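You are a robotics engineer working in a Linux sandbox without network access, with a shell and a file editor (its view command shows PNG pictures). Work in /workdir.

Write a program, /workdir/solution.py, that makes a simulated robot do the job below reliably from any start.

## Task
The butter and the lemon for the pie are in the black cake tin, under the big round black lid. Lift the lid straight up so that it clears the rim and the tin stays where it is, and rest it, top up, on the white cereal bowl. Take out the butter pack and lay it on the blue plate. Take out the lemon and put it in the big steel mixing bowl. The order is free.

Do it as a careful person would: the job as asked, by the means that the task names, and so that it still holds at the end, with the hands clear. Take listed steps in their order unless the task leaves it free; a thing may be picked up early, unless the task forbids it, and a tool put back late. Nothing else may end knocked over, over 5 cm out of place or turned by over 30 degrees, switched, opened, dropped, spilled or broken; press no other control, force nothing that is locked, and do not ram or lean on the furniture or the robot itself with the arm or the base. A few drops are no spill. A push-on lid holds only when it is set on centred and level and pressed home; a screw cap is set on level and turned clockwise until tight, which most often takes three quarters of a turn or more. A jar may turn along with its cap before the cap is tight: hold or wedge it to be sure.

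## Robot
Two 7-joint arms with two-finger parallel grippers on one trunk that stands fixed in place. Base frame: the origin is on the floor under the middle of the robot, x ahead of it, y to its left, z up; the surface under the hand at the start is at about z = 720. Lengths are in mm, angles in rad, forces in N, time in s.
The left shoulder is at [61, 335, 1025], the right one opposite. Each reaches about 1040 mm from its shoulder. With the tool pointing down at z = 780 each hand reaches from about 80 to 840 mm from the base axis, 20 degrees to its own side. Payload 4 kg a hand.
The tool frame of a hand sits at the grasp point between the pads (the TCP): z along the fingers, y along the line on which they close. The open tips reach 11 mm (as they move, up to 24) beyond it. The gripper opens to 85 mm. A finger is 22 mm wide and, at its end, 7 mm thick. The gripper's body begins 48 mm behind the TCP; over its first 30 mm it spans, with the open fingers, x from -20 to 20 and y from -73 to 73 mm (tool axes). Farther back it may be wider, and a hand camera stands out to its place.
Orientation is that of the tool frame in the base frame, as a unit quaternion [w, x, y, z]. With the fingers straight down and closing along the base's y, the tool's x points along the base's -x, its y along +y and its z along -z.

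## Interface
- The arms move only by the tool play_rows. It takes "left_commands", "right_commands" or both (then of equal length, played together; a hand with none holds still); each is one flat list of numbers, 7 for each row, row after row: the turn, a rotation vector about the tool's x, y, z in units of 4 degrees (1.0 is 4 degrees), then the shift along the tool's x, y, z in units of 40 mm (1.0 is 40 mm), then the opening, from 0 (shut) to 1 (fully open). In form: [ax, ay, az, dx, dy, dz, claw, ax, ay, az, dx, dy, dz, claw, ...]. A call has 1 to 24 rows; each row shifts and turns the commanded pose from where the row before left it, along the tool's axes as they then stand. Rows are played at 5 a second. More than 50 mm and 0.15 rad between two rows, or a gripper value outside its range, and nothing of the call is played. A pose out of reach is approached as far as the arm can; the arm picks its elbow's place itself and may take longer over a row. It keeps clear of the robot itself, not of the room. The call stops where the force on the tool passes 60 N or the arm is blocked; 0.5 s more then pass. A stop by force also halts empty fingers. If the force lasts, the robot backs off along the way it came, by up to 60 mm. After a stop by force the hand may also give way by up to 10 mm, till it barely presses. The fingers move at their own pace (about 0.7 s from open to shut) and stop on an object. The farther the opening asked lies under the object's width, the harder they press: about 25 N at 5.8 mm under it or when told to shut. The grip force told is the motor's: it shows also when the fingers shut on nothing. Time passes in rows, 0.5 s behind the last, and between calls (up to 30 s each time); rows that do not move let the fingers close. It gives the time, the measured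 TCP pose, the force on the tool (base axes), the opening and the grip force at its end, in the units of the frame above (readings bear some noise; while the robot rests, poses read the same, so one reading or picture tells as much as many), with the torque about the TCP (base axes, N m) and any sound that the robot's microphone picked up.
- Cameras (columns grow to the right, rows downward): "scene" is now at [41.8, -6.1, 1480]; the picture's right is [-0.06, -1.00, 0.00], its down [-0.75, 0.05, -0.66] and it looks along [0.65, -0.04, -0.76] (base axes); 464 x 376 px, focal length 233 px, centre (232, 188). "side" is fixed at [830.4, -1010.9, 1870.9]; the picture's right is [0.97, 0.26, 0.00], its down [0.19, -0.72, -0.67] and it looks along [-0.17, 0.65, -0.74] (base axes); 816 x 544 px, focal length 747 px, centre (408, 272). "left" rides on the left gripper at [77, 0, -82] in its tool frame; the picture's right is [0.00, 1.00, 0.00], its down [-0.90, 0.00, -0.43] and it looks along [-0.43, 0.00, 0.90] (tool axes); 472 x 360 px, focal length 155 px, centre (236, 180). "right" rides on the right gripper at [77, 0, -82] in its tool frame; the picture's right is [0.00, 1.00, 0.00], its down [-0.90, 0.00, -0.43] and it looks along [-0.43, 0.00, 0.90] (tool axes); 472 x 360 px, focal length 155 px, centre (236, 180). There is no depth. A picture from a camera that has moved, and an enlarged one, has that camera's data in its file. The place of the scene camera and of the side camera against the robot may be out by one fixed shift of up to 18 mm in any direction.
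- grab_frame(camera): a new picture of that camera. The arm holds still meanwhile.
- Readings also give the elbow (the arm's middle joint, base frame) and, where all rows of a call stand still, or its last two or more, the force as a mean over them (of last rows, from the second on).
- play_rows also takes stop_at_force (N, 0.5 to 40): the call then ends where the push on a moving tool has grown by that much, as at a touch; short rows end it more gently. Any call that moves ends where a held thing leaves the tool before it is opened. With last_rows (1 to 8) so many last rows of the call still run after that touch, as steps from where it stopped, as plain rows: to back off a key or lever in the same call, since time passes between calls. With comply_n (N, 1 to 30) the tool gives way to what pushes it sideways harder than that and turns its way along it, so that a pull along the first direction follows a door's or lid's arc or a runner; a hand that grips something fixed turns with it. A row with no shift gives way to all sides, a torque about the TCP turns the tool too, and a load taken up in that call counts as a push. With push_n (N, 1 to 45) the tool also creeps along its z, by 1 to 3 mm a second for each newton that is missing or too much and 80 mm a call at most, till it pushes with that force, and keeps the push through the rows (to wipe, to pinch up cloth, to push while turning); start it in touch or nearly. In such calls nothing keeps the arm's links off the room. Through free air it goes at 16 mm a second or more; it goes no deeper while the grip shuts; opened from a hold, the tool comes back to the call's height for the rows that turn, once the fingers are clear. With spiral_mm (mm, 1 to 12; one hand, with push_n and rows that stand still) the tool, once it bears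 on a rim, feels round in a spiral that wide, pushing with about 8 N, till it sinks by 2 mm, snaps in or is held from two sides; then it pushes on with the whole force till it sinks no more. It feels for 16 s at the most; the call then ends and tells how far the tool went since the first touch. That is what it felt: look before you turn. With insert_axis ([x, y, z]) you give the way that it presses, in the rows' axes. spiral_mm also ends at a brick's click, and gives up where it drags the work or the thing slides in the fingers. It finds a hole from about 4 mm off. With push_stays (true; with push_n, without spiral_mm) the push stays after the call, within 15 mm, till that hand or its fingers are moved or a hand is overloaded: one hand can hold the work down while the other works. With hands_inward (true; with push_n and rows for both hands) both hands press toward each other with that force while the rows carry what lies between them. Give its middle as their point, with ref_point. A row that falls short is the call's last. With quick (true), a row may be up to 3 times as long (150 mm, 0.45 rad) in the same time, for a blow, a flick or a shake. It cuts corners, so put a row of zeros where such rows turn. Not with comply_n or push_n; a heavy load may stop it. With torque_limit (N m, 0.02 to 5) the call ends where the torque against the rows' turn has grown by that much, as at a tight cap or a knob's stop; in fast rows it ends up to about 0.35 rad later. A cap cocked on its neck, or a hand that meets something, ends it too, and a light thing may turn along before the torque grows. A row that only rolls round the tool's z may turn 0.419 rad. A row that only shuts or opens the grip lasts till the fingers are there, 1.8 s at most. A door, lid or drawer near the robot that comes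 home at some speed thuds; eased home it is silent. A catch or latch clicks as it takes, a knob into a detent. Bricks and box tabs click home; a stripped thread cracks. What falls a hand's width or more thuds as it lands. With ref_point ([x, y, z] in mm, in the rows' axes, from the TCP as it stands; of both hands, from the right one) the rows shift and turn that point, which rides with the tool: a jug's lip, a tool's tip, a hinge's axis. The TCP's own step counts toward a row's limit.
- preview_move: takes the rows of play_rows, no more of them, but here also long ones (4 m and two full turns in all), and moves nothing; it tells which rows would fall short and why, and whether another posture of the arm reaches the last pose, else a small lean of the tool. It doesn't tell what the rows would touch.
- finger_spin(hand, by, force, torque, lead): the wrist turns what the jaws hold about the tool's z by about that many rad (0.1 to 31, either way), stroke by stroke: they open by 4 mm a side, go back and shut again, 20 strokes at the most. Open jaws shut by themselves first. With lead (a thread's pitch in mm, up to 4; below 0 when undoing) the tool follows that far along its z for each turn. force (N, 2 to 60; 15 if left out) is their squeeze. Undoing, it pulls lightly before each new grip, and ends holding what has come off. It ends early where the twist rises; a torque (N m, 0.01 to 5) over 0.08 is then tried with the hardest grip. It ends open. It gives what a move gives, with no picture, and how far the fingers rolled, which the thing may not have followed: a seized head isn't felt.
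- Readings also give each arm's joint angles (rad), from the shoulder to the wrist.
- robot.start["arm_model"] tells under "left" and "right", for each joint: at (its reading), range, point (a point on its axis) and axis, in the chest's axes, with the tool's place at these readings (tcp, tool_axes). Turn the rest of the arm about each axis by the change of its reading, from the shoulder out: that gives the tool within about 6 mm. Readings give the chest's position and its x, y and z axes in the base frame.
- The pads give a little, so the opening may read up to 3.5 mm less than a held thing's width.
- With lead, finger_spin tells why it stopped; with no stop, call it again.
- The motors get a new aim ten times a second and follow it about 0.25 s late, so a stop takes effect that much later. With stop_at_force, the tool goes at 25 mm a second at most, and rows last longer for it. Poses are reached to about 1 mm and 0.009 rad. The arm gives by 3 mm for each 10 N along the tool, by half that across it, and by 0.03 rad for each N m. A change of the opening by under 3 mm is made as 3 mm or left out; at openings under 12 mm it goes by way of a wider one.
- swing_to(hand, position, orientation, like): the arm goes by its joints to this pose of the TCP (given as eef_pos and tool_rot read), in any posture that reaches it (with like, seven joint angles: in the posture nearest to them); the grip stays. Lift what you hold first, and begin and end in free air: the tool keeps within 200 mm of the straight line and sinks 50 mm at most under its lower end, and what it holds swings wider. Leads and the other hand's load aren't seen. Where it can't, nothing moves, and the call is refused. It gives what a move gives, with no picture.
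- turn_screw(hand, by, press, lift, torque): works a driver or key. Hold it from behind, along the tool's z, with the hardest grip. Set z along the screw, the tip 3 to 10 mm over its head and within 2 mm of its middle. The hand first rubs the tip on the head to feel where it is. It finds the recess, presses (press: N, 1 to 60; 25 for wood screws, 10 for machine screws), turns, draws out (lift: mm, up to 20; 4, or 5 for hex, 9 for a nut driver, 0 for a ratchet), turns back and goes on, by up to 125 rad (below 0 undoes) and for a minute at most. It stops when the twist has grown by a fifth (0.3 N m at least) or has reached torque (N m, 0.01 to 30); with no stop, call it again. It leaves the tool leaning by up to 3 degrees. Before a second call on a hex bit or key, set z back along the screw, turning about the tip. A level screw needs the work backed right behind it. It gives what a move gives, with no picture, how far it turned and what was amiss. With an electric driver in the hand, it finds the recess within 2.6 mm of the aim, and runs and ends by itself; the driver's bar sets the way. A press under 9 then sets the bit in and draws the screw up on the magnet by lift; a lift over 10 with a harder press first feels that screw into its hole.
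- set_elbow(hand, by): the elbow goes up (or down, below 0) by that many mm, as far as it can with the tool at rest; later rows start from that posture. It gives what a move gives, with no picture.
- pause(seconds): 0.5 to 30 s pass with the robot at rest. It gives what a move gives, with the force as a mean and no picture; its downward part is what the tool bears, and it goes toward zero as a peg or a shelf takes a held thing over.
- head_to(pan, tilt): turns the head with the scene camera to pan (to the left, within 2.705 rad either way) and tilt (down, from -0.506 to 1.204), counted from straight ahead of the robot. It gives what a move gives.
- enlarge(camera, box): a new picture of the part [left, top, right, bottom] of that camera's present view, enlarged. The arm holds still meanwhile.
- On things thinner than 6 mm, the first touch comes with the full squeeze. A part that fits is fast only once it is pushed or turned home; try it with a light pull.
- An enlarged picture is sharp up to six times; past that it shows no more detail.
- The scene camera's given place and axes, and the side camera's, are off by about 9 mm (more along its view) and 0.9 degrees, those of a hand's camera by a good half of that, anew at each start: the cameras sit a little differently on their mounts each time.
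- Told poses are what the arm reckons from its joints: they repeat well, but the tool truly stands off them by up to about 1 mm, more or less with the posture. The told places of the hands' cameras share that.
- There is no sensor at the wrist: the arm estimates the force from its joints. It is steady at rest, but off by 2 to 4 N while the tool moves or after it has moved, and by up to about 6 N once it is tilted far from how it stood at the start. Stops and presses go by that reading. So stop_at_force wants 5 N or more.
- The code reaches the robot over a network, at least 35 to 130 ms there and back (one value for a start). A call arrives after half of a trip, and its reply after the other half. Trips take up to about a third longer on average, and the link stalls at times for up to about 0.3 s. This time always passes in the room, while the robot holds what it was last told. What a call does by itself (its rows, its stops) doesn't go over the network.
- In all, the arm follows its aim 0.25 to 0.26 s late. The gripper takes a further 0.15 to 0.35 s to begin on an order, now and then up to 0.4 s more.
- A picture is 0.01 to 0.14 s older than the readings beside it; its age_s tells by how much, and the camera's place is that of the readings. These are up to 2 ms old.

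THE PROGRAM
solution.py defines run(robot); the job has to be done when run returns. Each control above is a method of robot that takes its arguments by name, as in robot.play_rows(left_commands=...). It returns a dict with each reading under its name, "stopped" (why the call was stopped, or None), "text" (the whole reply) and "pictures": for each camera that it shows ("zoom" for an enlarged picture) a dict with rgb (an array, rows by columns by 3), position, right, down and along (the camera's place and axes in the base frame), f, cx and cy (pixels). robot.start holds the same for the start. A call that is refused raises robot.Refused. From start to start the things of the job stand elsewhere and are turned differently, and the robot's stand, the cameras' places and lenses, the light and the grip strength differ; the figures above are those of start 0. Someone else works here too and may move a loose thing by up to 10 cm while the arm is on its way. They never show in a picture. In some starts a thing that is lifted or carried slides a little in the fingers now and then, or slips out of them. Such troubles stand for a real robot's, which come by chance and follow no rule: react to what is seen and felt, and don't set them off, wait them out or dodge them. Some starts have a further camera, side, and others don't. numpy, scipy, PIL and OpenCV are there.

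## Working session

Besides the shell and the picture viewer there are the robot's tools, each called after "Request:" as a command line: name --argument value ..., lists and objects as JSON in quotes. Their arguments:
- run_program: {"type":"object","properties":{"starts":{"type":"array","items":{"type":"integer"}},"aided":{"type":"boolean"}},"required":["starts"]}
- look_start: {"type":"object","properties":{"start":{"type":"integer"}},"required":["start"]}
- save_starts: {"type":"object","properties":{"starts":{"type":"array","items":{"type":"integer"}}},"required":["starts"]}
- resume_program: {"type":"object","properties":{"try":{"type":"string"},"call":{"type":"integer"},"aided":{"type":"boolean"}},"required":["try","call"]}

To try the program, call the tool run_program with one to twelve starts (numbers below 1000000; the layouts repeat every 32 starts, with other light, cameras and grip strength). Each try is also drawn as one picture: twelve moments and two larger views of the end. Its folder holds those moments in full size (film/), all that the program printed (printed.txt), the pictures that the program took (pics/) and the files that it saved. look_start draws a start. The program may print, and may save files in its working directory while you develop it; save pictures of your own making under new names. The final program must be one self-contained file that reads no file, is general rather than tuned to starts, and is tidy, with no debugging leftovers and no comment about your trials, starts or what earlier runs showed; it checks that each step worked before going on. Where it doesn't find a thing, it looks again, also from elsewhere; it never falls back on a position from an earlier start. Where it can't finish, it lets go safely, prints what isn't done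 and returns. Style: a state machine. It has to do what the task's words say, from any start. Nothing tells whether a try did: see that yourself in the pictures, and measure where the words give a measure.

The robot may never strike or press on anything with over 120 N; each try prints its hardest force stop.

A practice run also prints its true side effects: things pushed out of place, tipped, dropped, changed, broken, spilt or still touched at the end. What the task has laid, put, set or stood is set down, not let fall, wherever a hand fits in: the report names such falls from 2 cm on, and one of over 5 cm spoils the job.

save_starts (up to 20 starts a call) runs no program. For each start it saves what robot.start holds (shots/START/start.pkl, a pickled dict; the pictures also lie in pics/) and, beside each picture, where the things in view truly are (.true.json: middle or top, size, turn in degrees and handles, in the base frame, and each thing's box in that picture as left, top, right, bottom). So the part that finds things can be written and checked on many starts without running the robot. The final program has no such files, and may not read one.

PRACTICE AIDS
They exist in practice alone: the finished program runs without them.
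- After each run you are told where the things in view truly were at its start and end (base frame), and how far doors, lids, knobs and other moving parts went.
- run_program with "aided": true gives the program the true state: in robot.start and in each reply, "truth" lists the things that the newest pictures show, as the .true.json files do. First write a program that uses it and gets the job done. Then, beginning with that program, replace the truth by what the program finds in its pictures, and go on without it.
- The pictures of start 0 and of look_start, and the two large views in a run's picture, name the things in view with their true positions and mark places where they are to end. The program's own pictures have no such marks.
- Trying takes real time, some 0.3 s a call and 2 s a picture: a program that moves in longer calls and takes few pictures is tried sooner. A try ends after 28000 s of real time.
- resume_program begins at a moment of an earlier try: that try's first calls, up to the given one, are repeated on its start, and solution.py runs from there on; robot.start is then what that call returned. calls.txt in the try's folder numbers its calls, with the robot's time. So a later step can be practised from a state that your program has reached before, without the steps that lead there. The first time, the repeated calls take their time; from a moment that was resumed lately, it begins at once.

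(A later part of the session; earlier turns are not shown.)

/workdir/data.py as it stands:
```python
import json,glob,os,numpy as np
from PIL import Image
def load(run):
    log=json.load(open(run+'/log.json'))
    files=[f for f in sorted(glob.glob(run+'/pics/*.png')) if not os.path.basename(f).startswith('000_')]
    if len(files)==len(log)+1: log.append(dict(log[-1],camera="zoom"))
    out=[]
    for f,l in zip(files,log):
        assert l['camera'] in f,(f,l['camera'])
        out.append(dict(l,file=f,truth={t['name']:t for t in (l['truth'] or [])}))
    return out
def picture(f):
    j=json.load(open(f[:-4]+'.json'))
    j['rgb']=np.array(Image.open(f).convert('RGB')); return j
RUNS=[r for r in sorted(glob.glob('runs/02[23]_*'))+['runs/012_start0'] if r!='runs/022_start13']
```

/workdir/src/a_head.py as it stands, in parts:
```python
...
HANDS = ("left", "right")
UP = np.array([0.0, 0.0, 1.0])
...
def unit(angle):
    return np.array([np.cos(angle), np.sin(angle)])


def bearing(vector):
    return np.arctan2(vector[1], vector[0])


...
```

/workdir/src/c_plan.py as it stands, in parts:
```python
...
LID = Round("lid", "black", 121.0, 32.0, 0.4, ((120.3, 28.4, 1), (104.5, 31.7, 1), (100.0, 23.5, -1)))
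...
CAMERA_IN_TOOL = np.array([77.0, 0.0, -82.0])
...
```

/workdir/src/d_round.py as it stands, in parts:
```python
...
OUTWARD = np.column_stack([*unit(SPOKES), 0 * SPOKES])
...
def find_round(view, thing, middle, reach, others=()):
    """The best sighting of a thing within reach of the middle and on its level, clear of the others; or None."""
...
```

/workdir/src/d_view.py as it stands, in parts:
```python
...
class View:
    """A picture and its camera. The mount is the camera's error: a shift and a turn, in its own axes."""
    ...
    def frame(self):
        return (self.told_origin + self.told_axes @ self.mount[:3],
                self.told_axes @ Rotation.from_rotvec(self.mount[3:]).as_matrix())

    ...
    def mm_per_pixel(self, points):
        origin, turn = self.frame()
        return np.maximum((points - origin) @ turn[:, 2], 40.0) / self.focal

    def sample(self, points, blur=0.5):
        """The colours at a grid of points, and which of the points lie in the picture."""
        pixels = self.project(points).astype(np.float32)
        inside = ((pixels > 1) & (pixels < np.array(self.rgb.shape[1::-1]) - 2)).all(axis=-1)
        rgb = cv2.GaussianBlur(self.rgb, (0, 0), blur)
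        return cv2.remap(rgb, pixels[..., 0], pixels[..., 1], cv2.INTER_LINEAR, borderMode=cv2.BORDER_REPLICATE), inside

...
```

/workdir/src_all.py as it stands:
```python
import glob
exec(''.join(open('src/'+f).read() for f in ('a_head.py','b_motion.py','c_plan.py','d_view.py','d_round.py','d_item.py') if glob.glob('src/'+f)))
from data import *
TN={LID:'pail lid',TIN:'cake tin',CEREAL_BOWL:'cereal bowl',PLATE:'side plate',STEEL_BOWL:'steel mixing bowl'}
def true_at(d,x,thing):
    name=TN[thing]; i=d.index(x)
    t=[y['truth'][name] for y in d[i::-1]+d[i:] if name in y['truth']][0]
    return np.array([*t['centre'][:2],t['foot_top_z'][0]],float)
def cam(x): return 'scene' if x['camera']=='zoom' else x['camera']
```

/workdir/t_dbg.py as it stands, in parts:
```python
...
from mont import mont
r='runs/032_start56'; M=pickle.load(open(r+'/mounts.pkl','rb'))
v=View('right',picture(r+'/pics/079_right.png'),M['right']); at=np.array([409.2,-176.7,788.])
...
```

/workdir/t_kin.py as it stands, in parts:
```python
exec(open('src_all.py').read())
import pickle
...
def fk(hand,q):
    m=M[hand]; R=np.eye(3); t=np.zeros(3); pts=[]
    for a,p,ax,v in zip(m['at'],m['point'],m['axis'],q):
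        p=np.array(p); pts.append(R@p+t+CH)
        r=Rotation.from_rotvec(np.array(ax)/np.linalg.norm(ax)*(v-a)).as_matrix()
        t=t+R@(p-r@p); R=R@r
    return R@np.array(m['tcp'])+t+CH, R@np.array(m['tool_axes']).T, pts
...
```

```bash
cd /workdir && grep -h -E "^(park|hover)" runs/035_start*/printed.txt | cut -c1-200; cat > t_kin3.py <<'E'
from t_kin import *
import re,ast
for run in sorted(glob.glob('runs/035_*')):
    L={}
    for l in open(run+'/printed.txt'):
        m=re.match(r"(park|hover|elbow|risen) (\('l'.*?\]\)) (\('r'.*\]\))",l)
        if m: L[m[1]]={'left':np.array(ast.literal_eval(m[2])[1]),'right':np.array(ast.literal_eval(m[3])[1])}
    for a,b in (('park','elbow'),('hover','elbow'),('risen','park')):
        for h in HANDS:
            ps=np.array([fk(h,L[a][h]+s*(L[b][h]-L[a][h]))[0] for s in np.linspace(0,1,5)])
            print(run[-7:],a,b,h,ps.round().astype(int).tolist())
E
python3 t_kin3.py
```

```text
park ('l', [-0.4, -0.01, -0.16, 1.83, -0.0, 1.32, 2.52], [52.0, 333.0, 1446.0]) ('r', [-0.6, 0.0, -0.29, 1.81, 0.0, 1.32, 2.58], [56.0, -334.0, 1446.0])
hover ('l', [-0.41, 0.46, -0.18, 1.9, -0.67, 1.09, 2.23], [228.0, 410.0, 1402.0]) ('r', [-0.17, 0.51, -0.55, 1.91, -0.68, 0.69, 1.79], [258.0, -370.0, 1394.0])
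parked ('l', [2.53, -1.23, 0.6, 2.12, -2.27, -2.05, 3.06], [388.0, 551.0, 1168.0]) ('r', [-0.99, 0.84, -1.68, 1.64, 0.66, 1.68, 1.65], [220.0, -595.0, 1310.0])
parked ('l', [-0.21, -0.02, 0.04, 1.83, -0.0, 1.33, 2.52], [53.0, 334.0, 1446.0]) ('r', [-1.39, 0.74, -1.96, 1.8, 0.68, 1.65, 1.65], [96.0, -606.0, 1341.0])
park ('l', [-0.45, -0.01, -0.21, 1.82, -0.0, 1.33, 2.52], [54.0, 333.0, 1446.0]) ('r', [-0.45, 0.0, -0.14, 1.82, -0.0, 1.33, 2.57], [57.0, -335.0, 1446.0])
hover ('l', [-0.42, 0.55, -0.25, 1.74, -0.63, 1.11, 2.13], [258.0, 425.0, 1384.0]) ('r', [-0.07, 0.57, -0.39, 1.75, -0.68, 0.8, 1.79], [283.0, -352.0, 1381.0])
parked ('l', [-1.37, 0.69, -1.94, 1.81, 0.64, 1.61, 1.63], [99.0, 592.0, 1352.0]) ('r', [-1.29, 0.86, -2.05, 1.79, 0.75, 1.77, 1.5], [134.0, -637.0, 1303.0])
parked ('l', [-1.37, 0.69, -1.94, 1.81, 0.64, 1.61, 1.63], [99.0, 592.0, 1352.0]) ('r', [-1.29, 0.86, -2.05, 1.79, 0.75, 1.77, 1.5], [134.0, -637.0, 1303.0])
park ('l', [-0.31, -0.01, -0.07, 1.83, 0.0, 1.33, 2.51], [53.0, 334.0, 1446.0]) ('r', [-0.26, -0.01, 0.05, 1.82, -0.0, 1.32, 2.58], [56.0, -335.0, 1446.0])
hover ('l', [-0.48, 0.32, 0.04, 2.14, -0.66, 1.17, 2.51], [174.0, 396.0, 1424.0]) ('r', [0.14, 0.33, -0.38, 2.15, -1.02, 0.58, 1.94], [194.0, -317.0, 1423.0])
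parked ('l', [-1.22, 0.88, -2.08, 1.81, 0.76, 1.78, 1.4], [156.0, 635.0, 1298.0]) ('r', [-0.91, 0.02, -0.61, 1.8, 0.01, 1.33, 2.57], [58.0, -338.0, 1446.0])
parked ('l', [-1.22, 0.88, -2.08, 1.81, 0.76, 1.78, 1.4], [156.0, 635.0, 1298.0]) ('r', [-0.91, 0.02, -0.61, 1.8, 0.01, 1.33, 2.57], [58.0, -338.0, 1446.0])
start11 park elbow left [[351, 400, 1058], [370, 383, 974], [384, 343, 911], [407, 286, 895], [448, 246, 944]]
start11 park elbow right [[352, -422, 1062], [395, -382, 974], [429, -294, 906], [445, -167, 886], [448, -42, 944]]
start11 hover elbow left [[448, 244, 943], [389, 230, 902], [367, 228, 889], [388, 230, 899], [448, 246, 944]]
start11 hover elbow right [[448, -40, 945], [384, -41, 907], [362, -47, 894], [384, -46, 903], [448, -42, 944]]
start11 risen park left [[299, -68, 920], [377, -97, 970], [434, -14, 1015], [440, 169, 1029], [351, 400, 1058]]
start11 risen park right [[556, -196, 919], [536, -237, 981], [491, -300, 1018], [427, -369, 1043], [352, -422, 1062]]
start15 park elbow left [[351, 400, 1061], [386, 381, 985], [416, 339, 924], [450, 281, 905], [499, 241, 944]]
start15 park elbow right [[347, -420, 1058], [404, -379, 977], [450, -289, 909], [477, -161, 887], [501, -42, 945]]
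start15 hover elbow left [[499, 241, 947], [450, 226, 908], [431, 221, 895], [449, 224, 905], [499, 241, 944]]
start15 hover elbow right [[499, -44, 943], [439, -41, 900], [418, -43, 887], [439, -40, 900], [501, -42, 945]]
start15 risen park left [[373, -40, 922], [449, 88, 935], [464, 220, 964], [425, 330, 1007], [351, 400, 1061]]
start15 risen park right [[525, -280, 920], [478, -293, 928], [435, -337, 953], [392, -386, 1001], [347, -420, 1058]]
_start3 park elbow left [[349, 399, 1058], [339, 391, 963], [322, 360, 902], [324, 316, 892], [350, 291, 944]]
_start3 park elbow right [[351, -422, 1062], [328, -294, 995], [320, -182, 964], [335, -87, 936], [350, 6, 943]]
_start3 hover elbow left [[348, 293, 942], [281, 277, 904], [255, 274, 893], [280, 275, 899], [350, 291, 944]]
_start3 hover elbow right [[350, 8, 945], [325, -16, 887], [323, -33, 861], [343, -31, 876], [350, 6, 943]]
_start3 risen park left [[288, -56, 919], [403, 88, 890], [438, 239, 922], [408, 348, 984], [349, 399, 1058]]
_start3 risen park right [[286, -347, 919], [297, -372, 933], [314, -394, 962], [334, -411, 1006], [351, -422, 1062]]
```

```bash
cd /workdir && ls runs/032_start56/pics | grep png | head -30 | tr '\n' ' '; cat mont.py; cat runs/032_start56/pics/020_right.json 2>/dev/null | head -c 400
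```

```text
000_left.png 000_right.png 000_scene.png 000_side.png 004_scene.png 005_zoom.png 010_left.png 014_left.png 018_left.png 021_left.png 028_right.png 032_right.png 035_right.png 039_right.png 042_right.png 045_zoom.png 046_zoom.png 047_zoom.png 048_zoom.png 052_left.png 053_right.png 057_left.png 058_right.png 065_left.png 067_right.png 068_zoom.png 072_zoom.png 078_left.png 079_right.png 086_zoom.png import sys
from PIL import Image, ImageDraw
def mont(files,out,cols=3,w=None):
    ims=[Image.open(f).convert('RGB') for f in files]
    if w: ims=[i.resize((w,int(i.height*w/i.width)),Image.LANCZOS) for i in ims]
    W=max(i.width for i in ims);H=max(i.height for i in ims)
    m=Image.new('RGB',(W*cols,H*((len(ims)+cols-1)//cols)))
    for k,(i,f) in enumerate(zip(ims,files)):
        m.paste(i,(W*(k%cols),H*(k//cols))); ImageDraw.Draw(m).text((W*(k%cols)+3,H*(k//cols)+3),f.replace('runs/','').replace('/pics','')[-34:],fill=(255,255,0))
    m.save(out)
if __name__=='__main__':
    mont(sys.argv[4:],sys.argv[1],int(sys.argv[2]),int(sys.argv[3]) or None)
```

```bash
cd /workdir && P=runs/032_start56/pics; python3 mont.py v/m.png 3 0 $P/057_left.png $P/065_left.png $P/078_left.png $P/058_right.png $P/067_right.png $P/079_right.png; for s in 35 43 52 56; do python3 -c "
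import json,glob
print($s,[(c,json.load(open('runs/032_start$s/pics/000_%s.json'%c))['f']) for c in ('left','right','scene')])"; done; python3 - <<'E'
import json,glob
for c in ('left','right'):
    print(c,sorted(round(json.load(open(f))['f']) for f in glob.glob('shots/*/pics/000_%s.json'%c)))
E
```

```text
35 [('left', 155.0), ('right', 155.0), ('scene', 202.1)]
43 [('left', 155.0), ('right', 155.0), ('scene', 173.3)]
52 [('left', 155.0), ('right', 155.0), ('scene', 172.9)]
56 [('left', 155.0), ('right', 155.0), ('scene', 223.2)]
left [155, 155, 155, 155, 155, 155, 155, 155, 155, 155, 155, 155, 155, 155, 155, 155, 155, 155, 155, 155, 155, 155, 155, 155, 155, 155, 155, 155, 155, 155, 155, 155]
right [155, 155, 155, 155, 155, 155, 155, 155, 155, 155, 155, 155, 155, 155, 155, 155, 155, 155, 155, 155, 155, 155, 155, 155, 155, 155, 155, 155, 155, 155, 155, 155]
```

View /workdir/v/m.png

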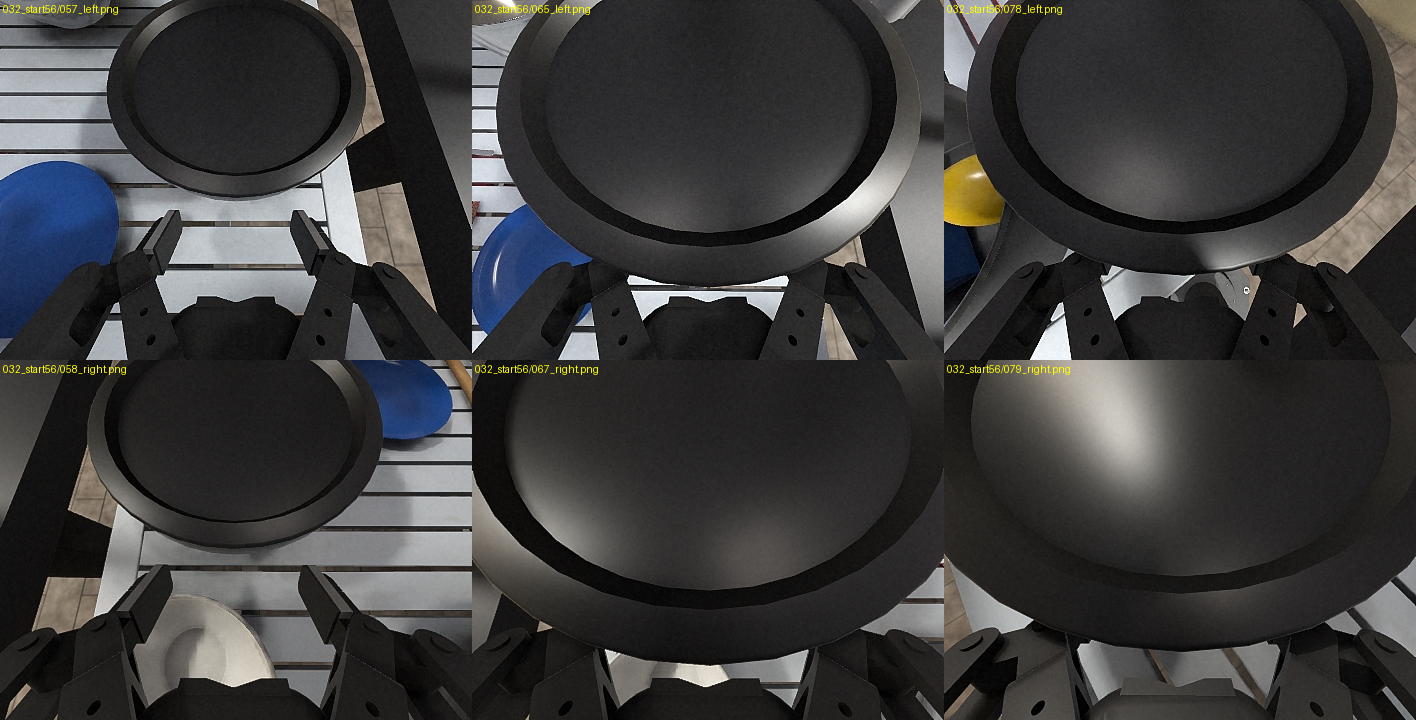

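```bash
cd /workdir && cat > t_close.py <<'E'
exec(open('src_all.py').read())
import pickle,re,sys
def roundness2(view, at, edge, least):
    ring = at + edge[1] * UP + edge[0] * OUTWARD
    probes = np.stack([OUTWARD, -OUTWARD, np.cross(UP, OUTWARD), np.cross(OUTWARD, UP)])
    coarse = max(least / view.mm_per_pixel(at + edge[1]*UP), 1.0)
    rgb, inside = view.sample(ring + 0.5 * coarse * view.mm_per_pixel(ring)[:, None] * probes, 0.7 * coarse)
    across, around = ((rgb[0::2] - rgb[1::2]) ** 2).mean(axis=-1)
    return (inside[0] * (across - around) / (across + around + 1)).mean() / max(inside[0].mean(), 0.7)
L0=LID._replace(least_score=-1)
for run in sorted(glob.glob('runs/03[12]_*')):
    mounts=pickle.load(open(run+'/mounts.pkl','rb'))
    fs=sorted(glob.glob(run+'/pics/*_left.png')+glob.glob(run+'/pics/*_right.png'))
    for f in fs:
        cam=f[:-4].split('_')[-1]; v=View(cam,picture(f),mounts[cam])
        o,R=v.frame()
        # tool pose from the told camera
        Ct=np.array([[0,1,0],[-0.9,0,-0.43],[-0.43,0,0.9]]).T; T=v.told_axes@np.linalg.inv(Ct); tcp=v.told_origin-T@CAMERA_IN_TOOL
        lean=np.degrees(np.arccos(-T[2,2]/np.linalg.norm(T[:,2])))
        inward=np.array([*unit(bearing(T[:,2])),0])
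        iscr=abs(lean-40)<2.5 and abs(abs(T[2,1]))<0.05
        if iscr and not (860<tcp[2]<880 or tcp[2]<775): continue
        at=tcp+102*inward+16*UP if iscr else tcp+102*np.array([*unit(bearing(T[:,0])),0])+16*UP
        out=[]
        for least in (0,1.2,1.8,2.5):
            roundness=lambda v,a,e:roundness2(v,a,e,least)
            s=find_round(v,L0,at,30.)
            out.append(s and round(s.score,2))
        if iscr or any(o and o>0.1 for o in out): print(f[5:].replace('/pics',''),'cradle' if iscr else 'other',tcp.round(),out,s and round(s.lift,1))
E
python3 t_close.py
```

```text
031_start48/092_left.png cradle [503. 201. 873.] [np.float32(0.54), np.float32(0.63), np.float32(0.64), np.float32(0.65)] 2.4
031_start48/093_right.png cradle [501.   2. 874.] [np.float32(0.75), np.float32(0.8), np.float32(0.81), np.float32(0.8)] 0.3
031_start48/104_left.png cradle [ 532. -166.  769.] [np.float32(0.53), np.float32(0.62), np.float32(0.64), np.float32(0.66)] 5.1
031_start48/105_right.png cradle [ 532. -374.  769.] [np.float32(0.74), np.float32(0.77), np.float32(0.77), np.float32(0.77)] 3.6
032_start35/067_left.png cradle [351. 247. 873.] [np.float32(0.78), np.float32(0.81), np.float32(0.8), np.float32(0.8)] 0.6
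032_start35/068_right.png cradle [351.  48. 873.] [np.float32(0.7), np.float32(0.73), np.float32(0.73), np.float32(0.73)] 0.7
032_start35/082_left.png cradle [351. 247. 873.] [np.float32(0.8), np.float32(0.82), np.float32(0.81), np.float32(0.8)] 0.6
032_start35/083_right.png cradle [351.  48. 873.] [np.float32(0.69), np.float32(0.72), np.float32(0.72), np.float32(0.73)] 0.7
032_start35/113_left.png cradle [353. 249. 873.] [np.float64(0.82), np.float64(0.82), np.float64(0.8), np.float64(0.79)] 0.4
032_start35/114_right.png cradle [354.  49. 873.] [np.float32(0.67), np.float32(0.72), np.float32(0.71), np.float32(0.71)] 1.0
032_start35/129_left.png cradle [353. 249. 873.] [np.float64(0.78), np.float64(0.81), np.float64(0.8), np.float64(0.8)] 0.5
032_start35/130_right.png cradle [354.  49. 873.] [np.float32(0.68), np.float32(0.72), np.float32(0.71), np.float32(0.71)] 1.0
032_start35/158_left.png cradle [354. 250. 873.] [np.float32(0.77), np.float32(0.81), np.float32(0.81), np.float32(0.8)] 1.1
032_start35/159_right.png cradle [355.  50. 874.] [np.float32(0.69), np.float32(0.74), np.float32(0.74), np.float32(0.73)] 0.2
032_start35/169_left.png cradle [ 285. -100.  769.] [np.float32(0.78), np.float32(0.79), np.float32(0.8), np.float32(0.8)] 2.9
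032_start35/170_right.png cradle [ 286. -309.  767.] [np.float32(0.62), np.float32(0.65), np.float32(0.65), np.float32(0.65)] 5.1
032_start35/277_left.png cradle [ 287. -106.  873.] [np.float32(0.81), np.float32(0.84), np.float32(0.85), np.float32(0.84)] 0.5
032_start35/278_right.png cradle [ 289. -306.  874.] [np.float32(0.7), np.float32(0.73), np.float32(0.72), np.float32(0.71)] 0.5
032_start35/291_left.png cradle [ 288. -107.  871.] [np.float32(0.68), np.float32(0.78), np.float32(0.81), np.float32(0.82)] 3.0
032_start35/292_right.png cradle [ 291. -307.  876.] [np.float32(0.62), np.float32(0.68), np.float32(0.69), np.float32(0.7)] -0.6
032_start35/319_left.png cradle [ 288. -110.  873.] [np.float32(0.82), np.float32(0.84), np.float32(0.83), np.float32(0.83)] 1.4
032_start35/320_right.png cradle [ 289. -310.  874.] [np.float32(0.71), np.float32(0.73), np.float32(0.72), np.float32(0.7)] 0.3
032_start35/333_left.png cradle [ 289. -110.  872.] [np.float32(0.7), np.float32(0.78), np.float32(0.82), np.float32(0.82)] 2.8
032_start35/334_right.png cradle [ 291. -310.  876.] [np.float32(0.59), np.float32(0.65), np.float32(0.68), np.float32(0.68)] 0.5
032_start43/067_left.png cradle [454. 201. 873.] [np.float64(0.74), np.float64(0.85), np.float64(0.87), np.float64(0.86)] 0.7
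032_start43/068_right.png cradle [453.   2. 873.] [np.float64(0.81), np.float64(0.87), np.float64(0.88), np.float64(0.88)] 0.4
032_start43/080_left.png cradle [338. -81. 769.] [np.float64(0.89), np.float64(0.9), np.float64(0.89), np.float64(0.88)] 3.4
032_start43/081_right.png cradle [ 524. -175.  770.] [np.float64(0.77), np.float64(0.84), np.float64(0.85), np.float64(0.83)] 1.4
032_start43/149_left.png other [448. 103. 850.] [np.float64(0.09), np.float64(0.11), np.float64(0.1), np.float64(0.09)] -2.1
032_start43/225_left.png cradle [318. -83. 872.] [np.float64(0.66), np.float64(0.78), np.float64(0.83), np.float64(0.87)] 2.2
032_start43/226_right.png cradle [ 498. -175.  875.] [np.float64(0.61), np.float64(0.77), np.float64(0.85), np.float64(0.86)] -2.4
032_start43/236_left.png cradle [316. -82. 769.] [np.float32(0.82), np.float32(0.86), np.float32(0.84), np.float32(0.83)] 5.3
032_start43/237_right.png cradle [ 501. -175.  769.] [np.float64(0.83), np.float64(0.86), np.float64(0.87), np.float64(0.87)] 2.2
032_start52/065_left.png cradle [499. 199. 873.] [np.float64(0.76), np.float64(0.85), np.float64(0.86), np.float64(0.85)] -1.1
032_start52/067_right.png cradle [501.  -2. 873.] [np.float32(0.73), np.float32(0.77), np.float32(0.76), np.float32(0.74)] 0.7
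032_start52/078_left.png cradle [399. -82. 770.] [np.float64(0.83), np.float64(0.86), np.float64(0.87), np.float64(0.88)] 1.9
032_start52/079_right.png cradle [ 524. -252.  769.] [np.float32(0.7), np.float32(0.73), np.float32(0.71), np.float32(0.7)] 3.0
032_start52/147_left.png other [495. 100. 850.] [np.float64(0.1), np.float64(0.12), np.float64(0.12), np.float64(0.13)] -11.1
032_start56/065_left.png cradle [450. 149. 874.] [np.float64(0.82), np.float64(0.84), np.float64(0.86), np.float64(0.84)] -0.1
032_start56/067_right.png cradle [452. -51. 873.] [np.float32(0.51), np.float32(0.51), np.float32(0.5), np.float32(0.49)] 1.0
032_start56/078_left.png cradle [ 325. -115.  769.] [np.float32(0.81), np.float32(0.85), np.float32(0.84), np.float32(0.82)] 2.8
032_start56/079_right.png cradle [ 496. -238.  769.] [np.float64(0.3), np.float64(0.39), np.float64(0.4), np.float64(0.41)] 3.7
032_start56/089_left.png cradle [451. 148. 873.] [np.float64(0.75), np.float64(0.86), np.float64(0.86), np.float64(0.85)] -0.0
032_start56/090_right.png cradle [453. -51. 873.] [np.float32(0.49), np.float32(0.52), np.float32(0.51), np.float32(0.5)] 0.9
032_start56/118_left.png cradle [452. 159. 873.] [np.float64(0.77), np.float64(0.83), np.float32(0.84), np.float32(0.84)] 1.1
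032_start56/119_right.png cradle [453. -41. 875.] [np.float32(0.46), np.float32(0.51), np.float32(0.52), np.float32(0.51)] 0.3
032_start56/130_left.png cradle [ 323. -116.  769.] [np.float32(0.81), np.float32(0.84), np.float32(0.83), np.float32(0.82)] 3.0
032_start56/131_right.png cradle [ 495. -239.  770.] [np.float64(0.36), np.float64(0.43), np.float64(0.44), np.float64(0.44)] 2.2
032_start56/140_left.png cradle [453. 159. 872.] [np.float64(0.73), np.float64(0.83), np.float64(0.84), np.float64(0.84)] 0.4
032_start56/141_right.png cradle [453. -41. 874.] [np.float32(0.49), np.float32(0.5), np.float32(0.51), np.float32(0.5)] 0.5
032_start56/182_left.png cradle [446. 219. 873.] [np.float64(0.78), np.float64(0.85), np.float64(0.86), np.float64(0.84)] -0.1
032_start56/183_right.png cradle [447.  19. 873.] [np.float32(0.49), np.float32(0.49), np.float32(0.49), np.float32(0.49)] 0.9
032_start56/197_left.png cradle [448. 218. 873.] [np.float64(0.73), np.float64(0.83), np.float64(0.85), np.float64(0.84)] -0.1
032_start56/198_right.png cradle [448.  18. 873.] [np.float32(0.47), np.float32(0.5), np.float32(0.48), np.float32(0.48)] 1.6
032_start56/224_left.png cradle [446. 228. 873.] [np.float64(0.79), np.float64(0.83), np.float64(0.84), np.float64(0.84)] 0.3
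032_start56/225_right.png cradle [448.  28. 874.] [np.float32(0.5), np.float32(0.51), np.float32(0.51), np.float32(0.5)] 0.5
032_start56/239_left.png cradle [448. 227. 873.] [np.float64(0.8), np.float64(0.82), np.float64(0.83), np.float64(0.83)] 0.5
032_start56/240_right.png cradle [449.  27. 873.] [np.float32(0.5), np.float32(0.5), np.float32(0.49), np.float32(0.49)] 1.1
```

```bash
cd /workdir && grep -v -E "feasible" runs/032_start35/dev.txt | cut -c1-250 | sed -n '/^survey t=2[0-9][0-9]/,$p' | grep -v -E "find scene (plate|steel)|shows|^see_lid|find (left|right) lid" | sed -n 1,200p | tail -62
```

```text
(no output)
```

```bash
cd /workdir && grep -v -E "feasible" runs/032_start35/dev.txt | cut -c1-250 | sed -n '/^survey t=3[0-9][0-9]/,$p' | grep -v -E "find scene (plate|steel)|shows|^see_lid|find (left|right) lid" | head -42
```

```text
survey t=332
   find scene lid ([284.7, -205.3, 795.0], -1.2, 0.91)
   find scene cereal bowl ([323.9, 135.1, 720.0], -38.5, 0.58)
   find scene cake tin None
take_lid t=332
   -> see_lid [[286.7, -205.7, 788.3], [287.1, -205.2, 788.1]]
   follow True {'stop_at_force': 12} [('left', [287.1, -61.7, 817.6], [0.2, -0.2, -0.1], [2.8, -0.8, 0.1], 82.8, 0.1), ('right', [286.9, -350.6, 817.8], [-0.0, -1.1, 0.1], [0.1, -0.5, 1.9], 85.2, 0.0)] None
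   -> see_lid [[286.6, -205.5, 788.6], [286.5, -205.0, 788.4]]
   follow True {'stop_at_force': 12} [('left', [287.2, -92.5, 781.9], [0.6, -0.2, 0.9], [2.0, 0.3, 0.8], 82.8, 0.1), ('right', [286.0, -317.8, 780.9], [-0.6, 0.5, -0.1], [-0.6, -4.0, 1.2], 85.2, 0.0)] None
   -> see_lid [[288.4, -207.2, 889.8], [288.2, -206.5, 890.3]]
lay_lid t=360
   find scene cereal bowl None
carry_over t=360
   -> carry_over (array([323.9388379 , 135.12040826, 788.        ]), np.float64(0.0))
   find scene cereal bowl None
   follow False {'stop_at_force': 15} [('left', [323.8, 236.3, 800.6], [-0.1, 4.2, 16.1], [1.4, 2.5, 1.6], 83.5, 1.9), ('right', [323.4, 34.5, 797.8], [-0.5, -3.6, 13.3], [0.8, -3.9, 1.5], 85.2, 0.1)] stopped in row 6 (left hand): the force on the to
carry_over t=373
   -> carry_over (array([ 286.58280537, -205.29315966,  788.47130488]), np.float64(0.0))
   find scene cereal bowl None
let_go t=378
   -> see_lid [[290.4, -207.9, 889.7], [289.9, -207.0, 891.1]]
return_lid t=381
carry_over t=381
   follow True {} [('left', [287.8, -105.3, 872.1], [1.2, 3.0, -2.4], [2.3, 10.0, -0.1], 84.8, 3.5), ('right', [289.3, -306.6, 876.4], [2.7, -4.3, 1.9], [-1.8, -11.7, 0.8], 85.5, 0.4)] None
   -> carry_over (array([ 286.58280537, -205.29315966,  788.47130488]), np.float64(0.0))
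   follow True {'stop_at_force': 20} [('left', [288.7, -105.2, 826.1], [2.1, 3.1, -2.4], [1.5, 9.2, 0.0], 84.8, 4.3), ('right', [289.2, -306.6, 830.5], [2.6, -4.3, 2.0], [0.4, -11.7, 0.2], 85.5, 0.0)] None
   follow True {'stop_at_force': 20} [('left', [287.3, -93.4, 804.3], [0.7, -1.1, -2.2], [-0.2, -0.2, -0.5], 85.2, 0.1), ('right', [287.4, -317.5, 808.5], [0.8, 0.8, 2.0], [0.0, -1.6, 1.1], 85.2, 0.2)] None
   follow True {'stop_at_force': 20} [('left', [288.0, -92.8, 779.7], [1.4, -0.5, -1.3], [0.1, -1.6, 0.7], 85.2, 0.0), ('right', [286.8, -317.7, 783.0], [0.2, 0.6, 2.0], [0.8, -0.7, 1.7], 85.2, 0.0)] None
   follow True {'stop_at_force': 20} [('left', [287.5, -62.1, 816.6], [0.9, -0.8, -1.4], [1.1, -0.6, -0.3], 85.2, 0.0), ('right', [287.3, -348.5, 820.3], [0.7, 0.8, 2.3], [0.0, 0.2, -1.2], 85.2, 0.2)] None
survey t=393
   find scene lid ([285.5, -209.0, 795.0], -0.9, 0.91)
   find scene cereal bowl ([323.1, 135.8, 720.0], -29.1, 0.59)
   find scene cake tin None
take_lid t=398
   -> see_lid [[287.7, -209.6, 788.2], [287.8, -209.1, 788.1]]
   follow True {'stop_at_force': 12} [('left', [287.4, -65.9, 817.7], [-0.3, -0.6, 0.1], [2.7, -1.7, 1.0], 85.2, 0.1), ('right', [287.6, -353.1, 817.2], [-0.1, 0.2, -0.4], [0.7, -1.6, 1.8], 85.2, 0.1)] None
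   -> see_lid [[287.7, -209.4, 788.5], [287.0, -208.8, 788.2]]
   follow True {'stop_at_force': 12} [('left', [287.3, -95.8, 780.6], [-0.1, 0.3, -0.3], [1.6, -1.3, 2.1], 85.2, 0.1), ('right', [286.5, -321.9, 780.9], [-0.9, 0.2, 0.0], [-0.5, -2.0, 1.8], 85.2, 0.1)] None
   -> see_lid [[288.5, -210.9, 890.2], [288.3, -210.1, 890.6]]
lay_lid t=425
   find scene cereal bowl None
carry_over t=425
```

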